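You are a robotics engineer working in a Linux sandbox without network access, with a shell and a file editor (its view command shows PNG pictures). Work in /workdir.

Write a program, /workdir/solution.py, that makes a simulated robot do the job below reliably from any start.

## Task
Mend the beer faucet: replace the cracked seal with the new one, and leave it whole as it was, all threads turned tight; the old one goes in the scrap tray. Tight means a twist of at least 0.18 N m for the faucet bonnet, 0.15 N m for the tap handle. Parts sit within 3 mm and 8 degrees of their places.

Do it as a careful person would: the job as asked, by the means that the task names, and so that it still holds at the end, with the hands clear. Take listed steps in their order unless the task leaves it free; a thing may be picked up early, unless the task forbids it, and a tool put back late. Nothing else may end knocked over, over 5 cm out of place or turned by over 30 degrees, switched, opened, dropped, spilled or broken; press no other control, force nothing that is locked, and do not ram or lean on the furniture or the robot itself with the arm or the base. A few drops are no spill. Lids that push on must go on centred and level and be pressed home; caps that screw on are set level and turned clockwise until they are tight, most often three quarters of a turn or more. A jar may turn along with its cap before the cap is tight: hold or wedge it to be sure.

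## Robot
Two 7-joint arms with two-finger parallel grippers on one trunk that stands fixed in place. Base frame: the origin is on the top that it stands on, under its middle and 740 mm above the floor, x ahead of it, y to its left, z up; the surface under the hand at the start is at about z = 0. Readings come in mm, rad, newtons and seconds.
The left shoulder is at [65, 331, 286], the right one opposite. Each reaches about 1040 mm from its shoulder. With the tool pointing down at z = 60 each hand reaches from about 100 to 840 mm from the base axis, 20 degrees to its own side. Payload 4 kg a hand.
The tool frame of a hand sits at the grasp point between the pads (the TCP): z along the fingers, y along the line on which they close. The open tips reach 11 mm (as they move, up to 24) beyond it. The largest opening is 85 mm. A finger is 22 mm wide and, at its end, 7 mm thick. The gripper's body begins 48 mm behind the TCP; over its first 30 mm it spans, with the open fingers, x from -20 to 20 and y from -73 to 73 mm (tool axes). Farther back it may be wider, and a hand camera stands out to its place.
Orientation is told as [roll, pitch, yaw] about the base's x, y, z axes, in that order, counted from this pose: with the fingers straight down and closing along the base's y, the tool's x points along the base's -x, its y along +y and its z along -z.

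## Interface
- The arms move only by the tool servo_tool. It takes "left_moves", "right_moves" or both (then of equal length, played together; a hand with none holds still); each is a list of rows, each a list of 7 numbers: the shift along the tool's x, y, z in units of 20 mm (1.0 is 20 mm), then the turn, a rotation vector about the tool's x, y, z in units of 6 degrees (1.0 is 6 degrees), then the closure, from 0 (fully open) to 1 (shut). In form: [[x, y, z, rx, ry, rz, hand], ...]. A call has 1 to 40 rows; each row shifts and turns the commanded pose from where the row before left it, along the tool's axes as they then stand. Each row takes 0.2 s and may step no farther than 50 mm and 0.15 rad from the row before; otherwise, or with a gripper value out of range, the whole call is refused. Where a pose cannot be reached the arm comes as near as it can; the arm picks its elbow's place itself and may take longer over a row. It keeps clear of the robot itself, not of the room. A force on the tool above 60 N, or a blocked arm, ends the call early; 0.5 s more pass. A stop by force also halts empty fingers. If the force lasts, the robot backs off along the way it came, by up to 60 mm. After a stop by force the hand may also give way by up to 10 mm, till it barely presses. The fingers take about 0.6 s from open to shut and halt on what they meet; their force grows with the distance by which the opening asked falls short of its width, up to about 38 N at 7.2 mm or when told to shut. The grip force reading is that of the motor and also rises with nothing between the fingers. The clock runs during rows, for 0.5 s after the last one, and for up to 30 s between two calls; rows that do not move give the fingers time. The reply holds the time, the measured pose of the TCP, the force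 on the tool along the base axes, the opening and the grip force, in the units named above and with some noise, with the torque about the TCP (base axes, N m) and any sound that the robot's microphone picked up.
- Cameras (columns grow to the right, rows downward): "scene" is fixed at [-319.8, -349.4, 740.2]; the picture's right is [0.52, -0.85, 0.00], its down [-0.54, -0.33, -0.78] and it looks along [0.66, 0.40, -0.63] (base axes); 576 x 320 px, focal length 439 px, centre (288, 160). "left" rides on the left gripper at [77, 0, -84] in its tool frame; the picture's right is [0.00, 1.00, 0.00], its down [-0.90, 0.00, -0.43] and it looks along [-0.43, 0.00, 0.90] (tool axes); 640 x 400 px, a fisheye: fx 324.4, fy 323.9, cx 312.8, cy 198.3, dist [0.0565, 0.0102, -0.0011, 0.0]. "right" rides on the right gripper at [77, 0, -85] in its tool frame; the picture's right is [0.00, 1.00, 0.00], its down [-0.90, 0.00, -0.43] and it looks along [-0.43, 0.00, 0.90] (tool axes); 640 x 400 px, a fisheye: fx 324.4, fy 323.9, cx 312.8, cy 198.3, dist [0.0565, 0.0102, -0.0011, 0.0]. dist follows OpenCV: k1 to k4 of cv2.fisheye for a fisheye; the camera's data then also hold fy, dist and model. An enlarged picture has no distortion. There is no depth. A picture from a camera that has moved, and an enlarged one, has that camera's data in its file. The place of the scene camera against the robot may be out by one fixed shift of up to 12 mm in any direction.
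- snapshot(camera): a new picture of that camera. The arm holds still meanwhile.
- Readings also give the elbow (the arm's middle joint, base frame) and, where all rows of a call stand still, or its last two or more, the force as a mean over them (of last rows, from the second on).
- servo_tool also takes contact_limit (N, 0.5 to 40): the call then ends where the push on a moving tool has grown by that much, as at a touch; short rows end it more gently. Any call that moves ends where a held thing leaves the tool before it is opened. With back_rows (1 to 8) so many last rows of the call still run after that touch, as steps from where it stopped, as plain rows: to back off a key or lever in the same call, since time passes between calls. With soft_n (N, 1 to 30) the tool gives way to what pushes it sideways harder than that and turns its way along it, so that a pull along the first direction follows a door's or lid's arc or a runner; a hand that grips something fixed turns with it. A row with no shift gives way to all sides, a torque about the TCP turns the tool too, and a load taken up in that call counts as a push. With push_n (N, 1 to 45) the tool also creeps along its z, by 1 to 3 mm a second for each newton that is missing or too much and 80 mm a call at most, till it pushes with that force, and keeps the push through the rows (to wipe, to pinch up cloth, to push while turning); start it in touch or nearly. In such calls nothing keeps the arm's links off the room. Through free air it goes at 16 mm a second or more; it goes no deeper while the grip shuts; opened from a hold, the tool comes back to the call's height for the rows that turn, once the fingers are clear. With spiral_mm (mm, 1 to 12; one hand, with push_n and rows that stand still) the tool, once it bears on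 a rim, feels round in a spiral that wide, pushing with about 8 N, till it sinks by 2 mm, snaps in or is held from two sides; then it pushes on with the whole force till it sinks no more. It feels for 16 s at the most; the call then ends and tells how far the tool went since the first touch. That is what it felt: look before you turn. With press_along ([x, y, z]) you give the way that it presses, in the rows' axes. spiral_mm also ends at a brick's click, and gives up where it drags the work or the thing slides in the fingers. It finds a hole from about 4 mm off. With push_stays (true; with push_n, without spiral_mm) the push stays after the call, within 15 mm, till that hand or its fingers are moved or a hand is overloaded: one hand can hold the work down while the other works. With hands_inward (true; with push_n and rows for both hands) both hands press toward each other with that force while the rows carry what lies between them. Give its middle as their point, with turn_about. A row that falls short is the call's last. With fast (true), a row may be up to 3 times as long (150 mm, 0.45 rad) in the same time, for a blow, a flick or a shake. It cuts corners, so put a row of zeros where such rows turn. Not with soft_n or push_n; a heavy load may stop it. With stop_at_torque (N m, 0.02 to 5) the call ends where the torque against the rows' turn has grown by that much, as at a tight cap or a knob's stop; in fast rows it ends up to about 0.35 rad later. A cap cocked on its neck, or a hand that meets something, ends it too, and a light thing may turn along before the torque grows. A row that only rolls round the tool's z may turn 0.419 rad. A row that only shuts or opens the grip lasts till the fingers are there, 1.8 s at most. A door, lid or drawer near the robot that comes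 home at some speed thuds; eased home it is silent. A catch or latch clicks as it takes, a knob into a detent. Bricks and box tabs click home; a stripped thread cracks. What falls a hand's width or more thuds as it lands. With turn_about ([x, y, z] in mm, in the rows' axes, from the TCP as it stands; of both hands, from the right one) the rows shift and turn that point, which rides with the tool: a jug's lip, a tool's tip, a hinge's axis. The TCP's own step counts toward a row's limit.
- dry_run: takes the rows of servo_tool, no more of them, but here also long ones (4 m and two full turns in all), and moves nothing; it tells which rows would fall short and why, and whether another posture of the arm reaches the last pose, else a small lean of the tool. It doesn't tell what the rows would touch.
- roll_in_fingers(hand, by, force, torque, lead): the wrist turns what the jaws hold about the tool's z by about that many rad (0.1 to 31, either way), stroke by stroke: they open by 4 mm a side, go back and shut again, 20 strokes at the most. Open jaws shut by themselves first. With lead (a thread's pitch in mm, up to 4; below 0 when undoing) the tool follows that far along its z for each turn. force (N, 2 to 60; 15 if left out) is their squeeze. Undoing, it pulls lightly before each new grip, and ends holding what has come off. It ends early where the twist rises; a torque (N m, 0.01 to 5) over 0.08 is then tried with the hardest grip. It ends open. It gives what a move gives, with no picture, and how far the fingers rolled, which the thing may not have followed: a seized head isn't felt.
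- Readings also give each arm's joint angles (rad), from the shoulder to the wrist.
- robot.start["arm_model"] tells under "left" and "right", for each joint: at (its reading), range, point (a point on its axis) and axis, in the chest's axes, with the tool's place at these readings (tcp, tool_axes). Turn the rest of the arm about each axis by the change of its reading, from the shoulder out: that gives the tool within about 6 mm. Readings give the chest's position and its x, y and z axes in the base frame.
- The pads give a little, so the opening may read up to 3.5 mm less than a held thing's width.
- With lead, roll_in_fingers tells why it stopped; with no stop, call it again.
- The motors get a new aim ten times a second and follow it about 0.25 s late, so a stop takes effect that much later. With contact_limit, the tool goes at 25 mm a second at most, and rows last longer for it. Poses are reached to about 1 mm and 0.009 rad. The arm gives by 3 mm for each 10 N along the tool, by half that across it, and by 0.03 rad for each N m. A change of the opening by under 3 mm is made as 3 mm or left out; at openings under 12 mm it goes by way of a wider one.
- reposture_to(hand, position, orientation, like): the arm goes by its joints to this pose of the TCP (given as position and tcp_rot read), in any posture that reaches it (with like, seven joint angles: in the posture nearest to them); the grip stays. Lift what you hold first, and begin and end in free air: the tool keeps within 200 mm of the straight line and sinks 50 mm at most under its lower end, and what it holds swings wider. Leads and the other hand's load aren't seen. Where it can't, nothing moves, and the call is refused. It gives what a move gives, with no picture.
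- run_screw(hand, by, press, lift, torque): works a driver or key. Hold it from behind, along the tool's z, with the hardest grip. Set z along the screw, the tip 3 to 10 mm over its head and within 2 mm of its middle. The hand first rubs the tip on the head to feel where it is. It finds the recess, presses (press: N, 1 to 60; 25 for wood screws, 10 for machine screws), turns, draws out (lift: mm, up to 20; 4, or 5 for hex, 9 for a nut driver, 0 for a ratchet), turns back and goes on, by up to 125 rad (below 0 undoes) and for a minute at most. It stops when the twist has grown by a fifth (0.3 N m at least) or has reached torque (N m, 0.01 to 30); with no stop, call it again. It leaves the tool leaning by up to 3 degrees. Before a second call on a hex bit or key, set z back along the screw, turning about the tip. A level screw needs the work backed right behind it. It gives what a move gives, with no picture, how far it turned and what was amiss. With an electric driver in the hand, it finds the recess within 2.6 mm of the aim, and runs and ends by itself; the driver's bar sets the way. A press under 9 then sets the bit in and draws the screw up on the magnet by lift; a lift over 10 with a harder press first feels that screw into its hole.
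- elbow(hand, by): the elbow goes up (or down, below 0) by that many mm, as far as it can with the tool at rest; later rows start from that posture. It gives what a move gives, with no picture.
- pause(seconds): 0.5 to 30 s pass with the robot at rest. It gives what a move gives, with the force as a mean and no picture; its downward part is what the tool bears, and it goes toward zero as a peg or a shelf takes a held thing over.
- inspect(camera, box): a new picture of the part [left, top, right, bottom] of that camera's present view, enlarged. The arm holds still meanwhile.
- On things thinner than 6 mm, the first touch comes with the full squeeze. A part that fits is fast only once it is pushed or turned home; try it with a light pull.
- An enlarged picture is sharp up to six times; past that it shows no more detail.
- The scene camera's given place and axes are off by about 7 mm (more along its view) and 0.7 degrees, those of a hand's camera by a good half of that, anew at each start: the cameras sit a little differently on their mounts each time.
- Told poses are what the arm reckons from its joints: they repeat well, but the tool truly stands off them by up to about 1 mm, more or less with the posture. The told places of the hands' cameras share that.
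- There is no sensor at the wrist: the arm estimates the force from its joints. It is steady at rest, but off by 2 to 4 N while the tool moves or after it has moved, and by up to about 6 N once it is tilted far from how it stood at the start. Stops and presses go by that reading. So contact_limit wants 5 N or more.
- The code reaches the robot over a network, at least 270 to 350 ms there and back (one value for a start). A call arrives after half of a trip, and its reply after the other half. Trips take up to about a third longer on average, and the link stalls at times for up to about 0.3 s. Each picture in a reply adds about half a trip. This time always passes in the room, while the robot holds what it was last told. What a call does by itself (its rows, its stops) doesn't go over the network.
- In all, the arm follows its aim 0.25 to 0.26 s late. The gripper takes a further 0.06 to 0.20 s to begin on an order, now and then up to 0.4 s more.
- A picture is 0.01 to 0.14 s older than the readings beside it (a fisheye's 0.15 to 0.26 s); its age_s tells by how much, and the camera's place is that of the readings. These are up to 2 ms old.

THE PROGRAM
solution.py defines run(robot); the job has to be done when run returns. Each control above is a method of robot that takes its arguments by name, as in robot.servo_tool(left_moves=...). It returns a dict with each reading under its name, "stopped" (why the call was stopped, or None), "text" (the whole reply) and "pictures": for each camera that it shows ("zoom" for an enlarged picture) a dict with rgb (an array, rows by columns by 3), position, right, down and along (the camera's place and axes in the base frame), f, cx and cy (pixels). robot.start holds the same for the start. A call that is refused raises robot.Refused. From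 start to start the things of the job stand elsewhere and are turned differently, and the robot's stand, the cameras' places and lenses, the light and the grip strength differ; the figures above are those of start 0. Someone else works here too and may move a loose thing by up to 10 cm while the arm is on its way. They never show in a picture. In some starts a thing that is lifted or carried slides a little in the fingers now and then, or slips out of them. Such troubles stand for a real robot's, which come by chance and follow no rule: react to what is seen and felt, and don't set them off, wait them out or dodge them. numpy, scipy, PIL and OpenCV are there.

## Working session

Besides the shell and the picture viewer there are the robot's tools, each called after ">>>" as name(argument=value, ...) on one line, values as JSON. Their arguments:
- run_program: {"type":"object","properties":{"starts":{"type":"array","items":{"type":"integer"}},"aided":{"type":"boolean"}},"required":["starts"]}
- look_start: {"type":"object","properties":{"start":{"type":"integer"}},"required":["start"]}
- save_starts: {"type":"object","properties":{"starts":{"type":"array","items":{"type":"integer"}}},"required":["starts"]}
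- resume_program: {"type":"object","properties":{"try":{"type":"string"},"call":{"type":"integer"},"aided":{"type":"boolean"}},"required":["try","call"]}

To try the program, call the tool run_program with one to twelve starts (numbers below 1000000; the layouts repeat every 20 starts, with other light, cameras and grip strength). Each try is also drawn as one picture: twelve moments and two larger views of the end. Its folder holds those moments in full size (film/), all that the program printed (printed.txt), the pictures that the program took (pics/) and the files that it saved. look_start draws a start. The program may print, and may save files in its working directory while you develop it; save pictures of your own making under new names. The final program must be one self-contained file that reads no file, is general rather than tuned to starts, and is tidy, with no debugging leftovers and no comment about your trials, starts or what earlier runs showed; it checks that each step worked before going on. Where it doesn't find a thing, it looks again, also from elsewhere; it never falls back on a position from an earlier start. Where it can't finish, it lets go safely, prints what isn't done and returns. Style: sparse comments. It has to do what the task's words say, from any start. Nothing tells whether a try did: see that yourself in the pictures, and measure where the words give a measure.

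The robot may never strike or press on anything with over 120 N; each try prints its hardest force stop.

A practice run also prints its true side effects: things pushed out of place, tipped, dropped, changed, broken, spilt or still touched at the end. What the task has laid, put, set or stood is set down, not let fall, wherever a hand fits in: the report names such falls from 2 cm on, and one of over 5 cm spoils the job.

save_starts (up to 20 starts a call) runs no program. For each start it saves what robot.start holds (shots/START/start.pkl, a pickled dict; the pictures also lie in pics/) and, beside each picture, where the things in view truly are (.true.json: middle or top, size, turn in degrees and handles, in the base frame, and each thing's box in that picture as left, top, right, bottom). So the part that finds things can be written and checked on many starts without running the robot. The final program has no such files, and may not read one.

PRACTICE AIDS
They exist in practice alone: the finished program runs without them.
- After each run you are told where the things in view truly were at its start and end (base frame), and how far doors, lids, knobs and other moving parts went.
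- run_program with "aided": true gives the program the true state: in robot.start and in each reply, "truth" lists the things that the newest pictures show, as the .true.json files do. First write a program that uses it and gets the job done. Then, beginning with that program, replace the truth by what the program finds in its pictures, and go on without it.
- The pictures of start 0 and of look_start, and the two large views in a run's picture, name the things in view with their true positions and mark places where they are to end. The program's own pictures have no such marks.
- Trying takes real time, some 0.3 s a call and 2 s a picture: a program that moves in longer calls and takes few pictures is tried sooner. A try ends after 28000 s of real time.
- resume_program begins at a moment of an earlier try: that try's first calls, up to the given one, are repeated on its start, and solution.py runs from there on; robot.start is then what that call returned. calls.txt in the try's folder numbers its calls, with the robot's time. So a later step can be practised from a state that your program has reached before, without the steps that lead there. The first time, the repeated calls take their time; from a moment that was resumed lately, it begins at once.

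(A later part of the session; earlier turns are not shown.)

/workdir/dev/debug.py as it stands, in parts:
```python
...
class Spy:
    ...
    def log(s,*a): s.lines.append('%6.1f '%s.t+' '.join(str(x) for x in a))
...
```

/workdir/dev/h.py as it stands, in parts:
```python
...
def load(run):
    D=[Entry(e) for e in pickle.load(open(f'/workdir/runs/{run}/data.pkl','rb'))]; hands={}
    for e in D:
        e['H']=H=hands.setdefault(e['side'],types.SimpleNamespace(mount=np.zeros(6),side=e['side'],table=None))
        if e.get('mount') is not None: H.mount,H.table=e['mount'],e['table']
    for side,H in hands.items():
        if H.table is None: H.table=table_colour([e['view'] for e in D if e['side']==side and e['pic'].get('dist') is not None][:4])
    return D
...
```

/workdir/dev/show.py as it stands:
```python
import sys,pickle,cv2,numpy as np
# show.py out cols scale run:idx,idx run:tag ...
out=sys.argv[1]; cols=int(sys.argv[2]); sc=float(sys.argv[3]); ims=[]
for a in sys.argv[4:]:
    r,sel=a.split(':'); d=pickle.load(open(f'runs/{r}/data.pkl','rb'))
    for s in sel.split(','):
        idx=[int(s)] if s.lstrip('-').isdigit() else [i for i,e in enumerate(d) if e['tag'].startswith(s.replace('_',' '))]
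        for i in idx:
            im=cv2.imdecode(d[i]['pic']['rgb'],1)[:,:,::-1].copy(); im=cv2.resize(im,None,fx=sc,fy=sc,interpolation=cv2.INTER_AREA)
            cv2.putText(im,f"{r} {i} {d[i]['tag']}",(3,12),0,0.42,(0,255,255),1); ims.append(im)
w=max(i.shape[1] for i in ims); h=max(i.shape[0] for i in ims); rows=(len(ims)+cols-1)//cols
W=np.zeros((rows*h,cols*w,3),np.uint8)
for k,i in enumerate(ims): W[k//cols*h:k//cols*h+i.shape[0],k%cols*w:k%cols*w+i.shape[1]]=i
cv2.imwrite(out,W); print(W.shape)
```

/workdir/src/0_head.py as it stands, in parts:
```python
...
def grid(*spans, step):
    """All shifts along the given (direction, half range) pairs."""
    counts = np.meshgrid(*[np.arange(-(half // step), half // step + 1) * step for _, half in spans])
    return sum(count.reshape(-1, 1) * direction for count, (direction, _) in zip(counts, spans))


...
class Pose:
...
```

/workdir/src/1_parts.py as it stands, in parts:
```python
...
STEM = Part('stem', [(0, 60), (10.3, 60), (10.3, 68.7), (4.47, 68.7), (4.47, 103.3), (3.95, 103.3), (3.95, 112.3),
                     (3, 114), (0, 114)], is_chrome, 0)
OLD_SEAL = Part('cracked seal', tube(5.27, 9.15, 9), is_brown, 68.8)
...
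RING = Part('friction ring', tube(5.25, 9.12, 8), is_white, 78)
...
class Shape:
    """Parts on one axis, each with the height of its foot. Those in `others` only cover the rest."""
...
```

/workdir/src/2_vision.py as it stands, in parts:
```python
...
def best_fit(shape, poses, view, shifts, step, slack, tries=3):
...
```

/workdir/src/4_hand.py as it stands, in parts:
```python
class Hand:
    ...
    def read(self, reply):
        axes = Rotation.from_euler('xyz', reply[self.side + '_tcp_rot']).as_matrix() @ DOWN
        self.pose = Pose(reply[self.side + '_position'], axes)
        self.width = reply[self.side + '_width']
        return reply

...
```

```bash
cd /workdir/runs && grep -n -B8 -A3 "SETBACK" 016_start0/log.txt | cut -c1-200 | head -50; tail -n1 016_start*/log.txt | grep -v "^$"; grep -c spiral 016_start*/log.txt
```

```text
99- 322.8 set_down  ->   #40
100- 322.8 scrap cracked seal ->   #40
101- 322.8 choose new seal -> (12.44, [ 150.6 -123.5   27.8], -5.52, -0.52, 0)  #40
102- 329.7 best_fit  -> 0.49  #41
103- 329.7 fit new seal -> (P([ 147.7 -122.7   10.1] z[ 0.72  0.69 -0.1 ]), 0.49)  #41
104- 329.7 best_fit  -> 1.00  #41
105- 329.7 fit new seal -> (P([ 148.7 -121.7    0.1] z[-0.01  0.    1.  ]), 1.00)  #41
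106- 329.7 examine new seal -> P([ 148.7 -121.7    0.1] z[-0.01  0.    1.  ]) c[ 148.7 -121.7    4.6] true [149.0, -122.0, 5.0] t0 #41
107: 329.7 SETBACK pick the new seal is not where it was
108- 329.7 choose new seal -> (0.44, [ 148.7 -121.7   25.5], -3.74, 0, 0)  #41
109- 336.4 best_fit  -> 0.00  #42
110- 336.4 fit new seal -> (P([ 158.7 -120.8    0.1] z[-0.01  0.    1.  ]), 0.00)  #42
111- 336.4 best_fit  -> 0.01  #42
112- 336.4 fit new seal -> (P([ 148.8 -136.     9.2] z[0.71 0.71 0.02]), 0.00)  #42
113- 336.4 examine new seal ->   true [139.0, -185.0, 5.0] t0 #42
114: 336.4 SETBACK pick the new seal is not where it was
115- 340.1 best_fit  -> 0.22  #43
116- 344.9 best_fit  -> 0.24  #44
117- 351.9 best_fit  -> 0.22  #45
==> 016_start0/log.txt <==
 669.9 {'servo_tool': 194, 'reposture_to': 2, 'snapshot': 24, 'dry_run': 18, 'inspect': 50, 'roll_in_fingers': 2} cpu 20
==> 016_start12/log.txt <==
 640.2 {'servo_tool': 186, 'reposture_to': 2, 'snapshot': 22, 'dry_run': 14, 'inspect': 44, 'roll_in_fingers': 2} cpu 19
==> 016_start14/log.txt <==
 664.3 {'servo_tool': 196, 'reposture_to': 2, 'snapshot': 24, 'dry_run': 16, 'inspect': 49, 'roll_in_fingers': 2} cpu 20
==> 016_start16/log.txt <==
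 712.9 {'servo_tool': 217, 'reposture_to': 2, 'snapshot': 24, 'dry_run': 36, 'inspect': 50, 'roll_in_fingers': 2} cpu 23
==> 016_start2/log.txt <==
 417.5 {'servo_tool': 113, 'reposture_to': 2, 'snapshot': 22, 'dry_run': 249, 'inspect': 19} cpu 14
==> 016_start5/log.txt <==
 638.8 {'servo_tool': 188, 'reposture_to': 2, 'snapshot': 22, 'dry_run': 20, 'inspect': 44, 'roll_in_fingers': 2} cpu 19
016_start0/log.txt:1
016_start12/log.txt:1
016_start14/log.txt:0
016_start16/log.txt:3
016_start2/log.txt:0
016_start5/log.txt:1
```

```bash
cd /workdir && grep -v "best_fit\| fit \|dry\|looks_like" runs/016_start16/log.txt | awk '$1>261 && $1<300' | cut -c1-190 | head -22; python3 - <<'EOF'
import pickle,glob
D=pickle.load(open('runs/016_start2/data.pkl','rb'))
print([(i,e['tag']) for i,e in enumerate(D)][-3:])
EOF
grep -n "" runs/016_start2/calls.txt | sed -n '150,162p' | cut -c1-160; ls runs/016_start2; grep -v "best_fit\| fit \|dry\|looks_like" runs/016_start2/log.txt | awk '$1>300' | cut -c1-190 | head -9; grep -h "spiral" runs/016*/log.txt | cut -c1-250
```

```text
 262.1   ! servo_tool move go bonnet ['stopped in row 2 (right hand): the force on the tool passed its limit at 68 N (the readings are from after the stop); the commande']
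 262.1 SETBACK set_down the arm did not get where it was going
 262.1 choose bonnet -> (0.08, [ 279.  -109.    30.8], -2.61, 0.00, [ 279. -109.    0.])  #26
 264.1   ! servo_tool move go bonnet ['stopped in row 2 (right hand): the force on the tool passed its limit at 64 N (the readings are from after the stop); the commande']
 266.2 SETBACK set_down the bonnet left the fingers
 272.7 on_stem bonnet -> 69.03  true [173.0, -10.0, 81.0] t0 #27
 278.7 descend  ->  tcp [173.6  -9.7  98.7] #27
 290.5 close_on bonnet ->  grip P([ 0.   0.  30.9] z[ 0. -0. -1.]) w29.2 at [173.4  -9.9  90.9] true [173.0, -10.0, 90.0] t0 #27
 293.8 take_off bonnet ->  grip P([ 0.   0.  30.9] z[ 0. -0. -1.]) w29.2 at [173.1 -10.1 146. ] #27
 293.8 choose bonnet -> (0.08, [ 279.  -109.    30.9], -2.61, 0.00, [ 279. -109.    0.])  #27
[(38, 'looks_like set_down cracked seal'), (39, 'measure_grip set_down cracked seal'), (40, 'examine set_down cracked seal')]
150:150 301.5 s servo_tool
151:151 304.5 s servo_tool
152:152 305.4 s dry_run
153:153 308.3 s servo_tool
154:154 308.6 s snapshot
155:155 310.5 s servo_tool
156:156 310.9 s snapshot
157:157 311.4 s inspect
158:158 312.9 s servo_tool
159:159 314.9 s servo_tool
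160:160 317.0 s servo_tool
161:161 318.3 s servo_tool
162:162 319.7 s servo_tool
calls.txt
data.pkl
film
film.png
log.txt
pics
printed.txt
solution.py
 301.5 close_on cracked seal ->  grip P([-0.   0.  25.2] z[-0. -0. -1.]) w18.4 at [340.4  78.1  82.8] true [341.0, 78.0, 81.0] t0 #36
 304.5 take_off cracked seal ->  grip P([-0.   0.  25.2] z[-0. -0. -1.]) w18.4 at [341.   78.4 136.6] #36
 304.5 remove cracked seal ->   #36
 304.5 choose cracked seal -> (0.60, [505.2  89.6  29.2], -4.16, 0, [505.2  89.6   4. ])  #36
 310.5 measure_grip cracked seal ->  grip P([ 0.6 -1.2 25.2] z[ 0.01 -0.   -1.  ]) w18.4 at [506.3  90.1  48.6] true [505.0, 90.0, 48.0] t0 #39
 318.3 release  ->  tcp [504.3  90.   30.4] #39
 319.7 examine cracked seal -> P([505.8  90.4   4.1] z[ 0. -0.  1.]) c[505.8  90.4   8.6] true [505.0, 90.0, 9.0] t0 #40
 319.7 set_down  ->   #40
 319.7 scrap cracked seal ->   #40
 546.6   spiral ['the left tool went since the first touch: [0.5, 1.0, -12.7]', 'stopped in row 3 (left hand): it sank and bears again, or is held from two sides; the commanded pose is now the measured one']
 364.7   spiral ['the right tool went since the first touch: [-1.4, -1.1, -33.4]', 'stopped in row 3 (right hand): it sank and bears again, or is held from two sides; the commanded pose is now the measured one']
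 457.5   spiral ['the right tool went since the first touch: [-1.5, -1.1, -24.5]', 'stopped in row 3 (right hand): it sank and bears again, or is held from two sides; the commanded pose is now the measured one']
 490.4   spiral ['the right tool went since the first touch: [-0.9, -1.6, -11.8]', 'stopped in row 3 (right hand): it sank and bears again, or is held from two sides; the commanded pose is now the measured one']
 595.6   spiral ['the right tool went since the first touch: [-1.3, -1.9, -12.6]', 'stopped in row 3 (right hand): it sank and bears again, or is held from two sides; the commanded pose is now the measured one']
 396.1   spiral ['the left tool went since the first touch: [-1.1, 1.5, -24.4]', 'stopped in row 3 (left hand): it sank and bears again, or is held from two sides; the commanded pose is now the measured one']
```

```bash
cd /workdir && python3 dev/show.py /tmp/v/a.png 4 0.6 016_start16:26,27,28,29 016_start2:10,11,39,40
```

```text
(768, 1536, 3)
```

View /tmp/v/a.png

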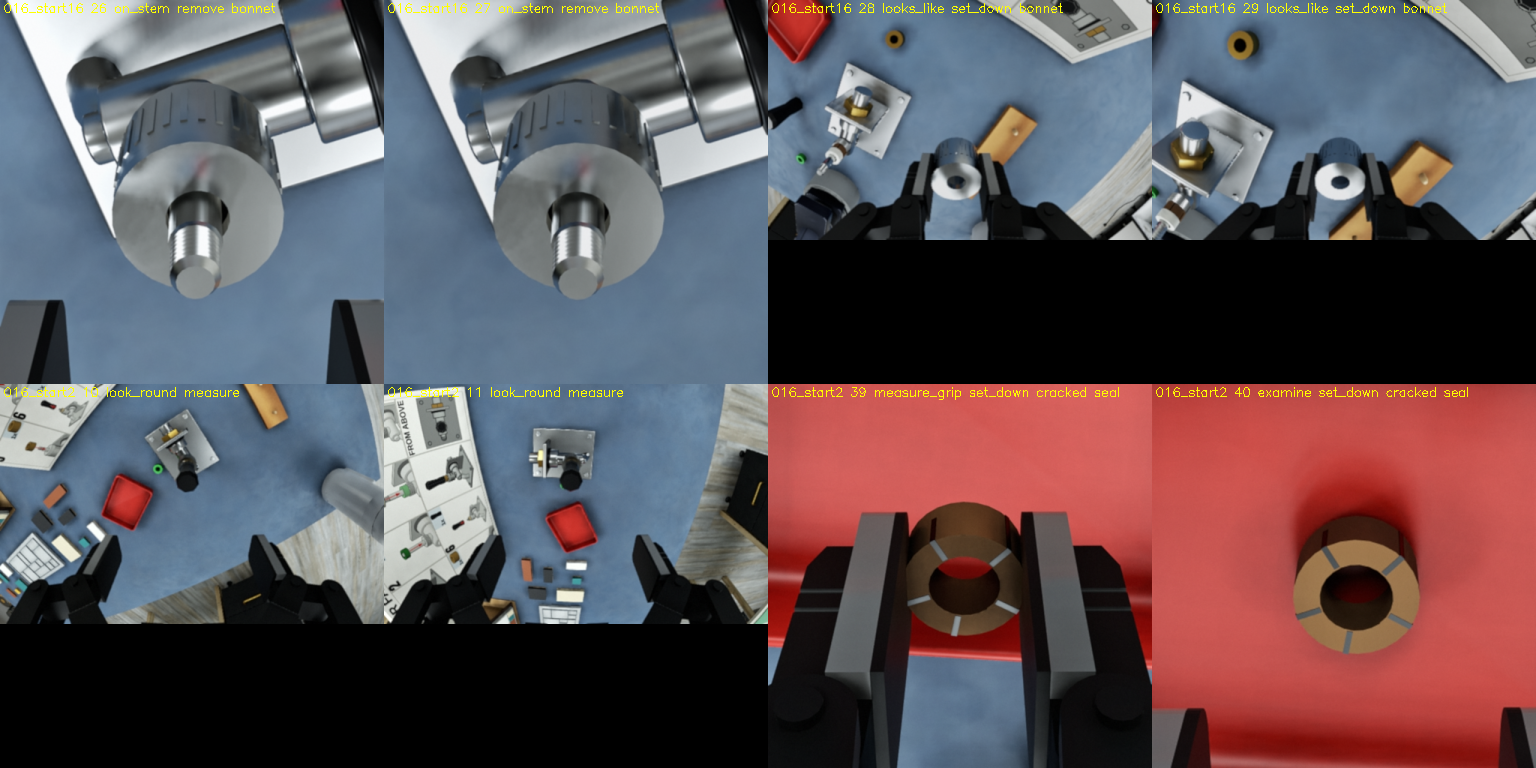

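```bash
cd /workdir && cat > /tmp/t7.py <<'EOF'
exec(open('/workdir/dev/h.py').read())
import re
for run in sorted(glob.glob('runs/016_*')):
    run=run[5:]; D=load(run); L=open(f'runs/{run}/log.txt').read()
    m=re.search(r'calibrate  -> \(\[(.*?)\], (.*?)\) (.*)',L); ax=np.array(m.group(1).split(),float); print(run,m.group(0)[14:100])
    g=[np.array(x.split(),float) for x in re.findall(r'measure_grip .*? grip P\(\[(.*?)\]',L)]
    print('  grip x',np.array(g)[:,0],'\n  grip y',np.array(g)[:,1])
    out=[]
    for e in D:
        if e['tag'].startswith('on_stem') and ('seal' in e['tag'] or 'ring' in e['tag']):
            v=e['view']; p,s=best_fit(Shape({STEM:0},{RING:78,OLD_SEAL:68.8}),[Pose(ax)],v,grid((X,3),(Y,3),step=1),1,np.diag([2,2,.1,0,0,0]))
            out.append(((p.position-ax)@e['R'])[:2].round(2).tolist()+[round(s,2)])
    print('  stem in tool',[[float(x) for x in o] for o in out])
    print('  ',re.findall(r'on_stem (.*?) -> (\S*)',L).__repr__().replace("'",''))
EOF
python3 /tmp/t7.py; grep -m3 "fit new seal" runs/016_start2/log.txt
```

```text
016_start0 ([222.5  40.2  -0. ], 0.76) [ 2.267  2.153  1.227 -0.001  0.007 -0.015]left #15
  grip x [-0.4 -0.9  2.1 -0.3 -0.2  1.   0.7 -1.4 -0.4  0.1] 
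  grip y [ 0.3  0.8  0.1  0.9 -0.1  0.7  0.4  0.7  0.8 -0.2]
  stem in tool [[0.24, -0.1, 0.75], [-0.02, 0.11, 0.7400000095367432], [0.21, 0.33, 0.7799999713897705], [0.1, -0.04, 0.7900000214576721], [0.32, 0.18, 0.8199999928474426], [0.13, 0.05, 0.75], [0.09, 0.16, 0.7699999809265137]]
   [(handle, 101.99), (ferrule, 94.04), (bonnet, 69.09), (friction ring, 79.37), (cracked seal, 69.82), (new seal, ), (new seal, 69.31), (friction ring, 79.76), (bonnet, 64.79), (ferrule, 89.32), (handle, 101.62)]
016_start12 ([172.3  -9.8  -0. ], 0.76) [ 1.336 -4.853 -7.767 -0.004  0.002 -0.008]right #15
  grip x [ 0.6 -0.8  0.7  1.2 -1.2 -0.5  0.8 -0.3  0.9 -0.6] 
  grip y [-0.9 -0.2 -0.8 -0.8 -0.8 -0.6 -0.6 -0.8 -0.7 -0. ]
  stem in tool [[0.53, 0.08, 0.7400000095367432], [0.29, 0.06, 0.7900000214576721], [0.55, -0.01, 0.7799999713897705], [0.54, 0.24, 0.7699999809265137]]
   [(handle, 101.94), (ferrule, 94.61), (bonnet, 69.51), (friction ring, 79.74), (cracked seal, 69.62), (new seal, 69.64), (friction ring, 79.55), (bonnet, 64.76), (ferrule, 90.12), (handle, 101.94)]
016_start14 ([223.5  40.   -0. ], 0.77) [-4.938 -3.759  4.536 -0.004 -0.004  0.005]right #15
  grip x [ 0.6 -0.2  1.3 -0.1 -0.1  4.2 -0.3 -0.2 -0.3 -0.4 -0.8] 
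  grip y [ 0.  -0.1 -0.4 -0.3 -0.6 -1.  -0.   0.3  0.5  0.   1. ]
  stem in tool [[0.3, 0.15, 0.75], [0.23, 0.26, 0.7699999809265137], [0.29, 0.22, 0.800000011920929], [0.29, 0.22, 0.7799999713897705]]
   [(handle, 101.67), (ferrule, 94.22), (bonnet, 68.78), (friction ring, 79.03), (cracked seal, 69.75), (new seal, 69.39), (friction ring, 79.13), (bonnet, 64.36), (ferrule, 89.55), (handle, 101.83)]
016_start16 ([173.2  -9.5  -0. ], 0.70) [ 3.592 -1.405  7.895 -0.002 -0.001 -0.008]right #15
  grip x [ 1.2 -0.3  1.9  0.4 -1.1  3.4 -0.4 -0.4 -0.7 -0.8 -0.5] 
  grip y [-0.6 -0.1 -0.3 -0.5 -0.2 -0.1 -0.  -0.3  0.1  0.   0.2]
  stem in tool [[0.23, -0.08, 0.6800000071525574], [0.18, -0.25, 0.699999988079071], [0.07, -0.1, 0.6700000166893005], [0.07, -0.32, 0.7200000286102295]]
   [(handle, 101.80), (ferrule, 94.55), (bonnet, 69.38), (bonnet, 69.03), (friction ring, 79.88), (cracked seal, 70.03), (new seal, 69.17), (friction ring, 79.91), (bonnet, 65.02), (ferrule, 90.07), (handle, 101.74)]
016_start2 ([341.  78.   0.], 0.74) [ 1.223  1.098 -2.95  -0.004  0.002 -0.001]left #15
  grip x [0.2 0.8 2.2 0.1 0.6] 
  grip y [ 0.1 -1.  -1.3 -0.2 -1.2]
  stem in tool [[0.29, 0.19, 0.7900000214576721], [0.29, 0.27, 0.8100000023841858]]
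   [(handle, 102.59), (ferrule, 95.34), (bonnet, 70.20), (friction ring, 79.87), (cracked seal, 69.39)]
016_start5 ([ 223.2 -158.9   -0. ], 0.81) [ 1.565 -2.817 -3.107 -0.004 -0.     0.002]left #15
  grip x [-0.7  1.1  0.9  2.3 -0.2 -0.  -1.  -0.1 -1.4 -0.8] 
  grip y [-0.5 -0.4 -0.8 -0.5 -0.9 -0.4 -0.6 -0.6 -0.5  0.4]
  stem in tool [[0.16, 0.19, 0.7900000214576721], [0.21, 0.18, 0.7900000214576721], [-0.26, 0.14, 0.699999988079071], [0.05, 0.13, 0.7699999809265137]]
   [(handle, 101.92), (ferrule, 94.15), (bonnet, 68.69), (friction ring, 79.69), (cracked seal, 69.29), (new seal, 69.14), (friction ring, 79.23), (bonnet, 64.22), (ferrule, 89.26), (handle, 101.61)]
  83.3 fit new seal -> (P([405.1  68.3   0.2] z[-0.02 -0.    1.  ]), 0.71)  #15
  83.3 fit new seal -> (P([ 664.2 -447.2   23.2] z[-0.9   0.36 -0.25]), 0.43)  #15
  83.3 fit new seal -> (P([ 548.6 -480.9   21.2] z[0.98 0.21 0.07]), 0.86)  #15
```

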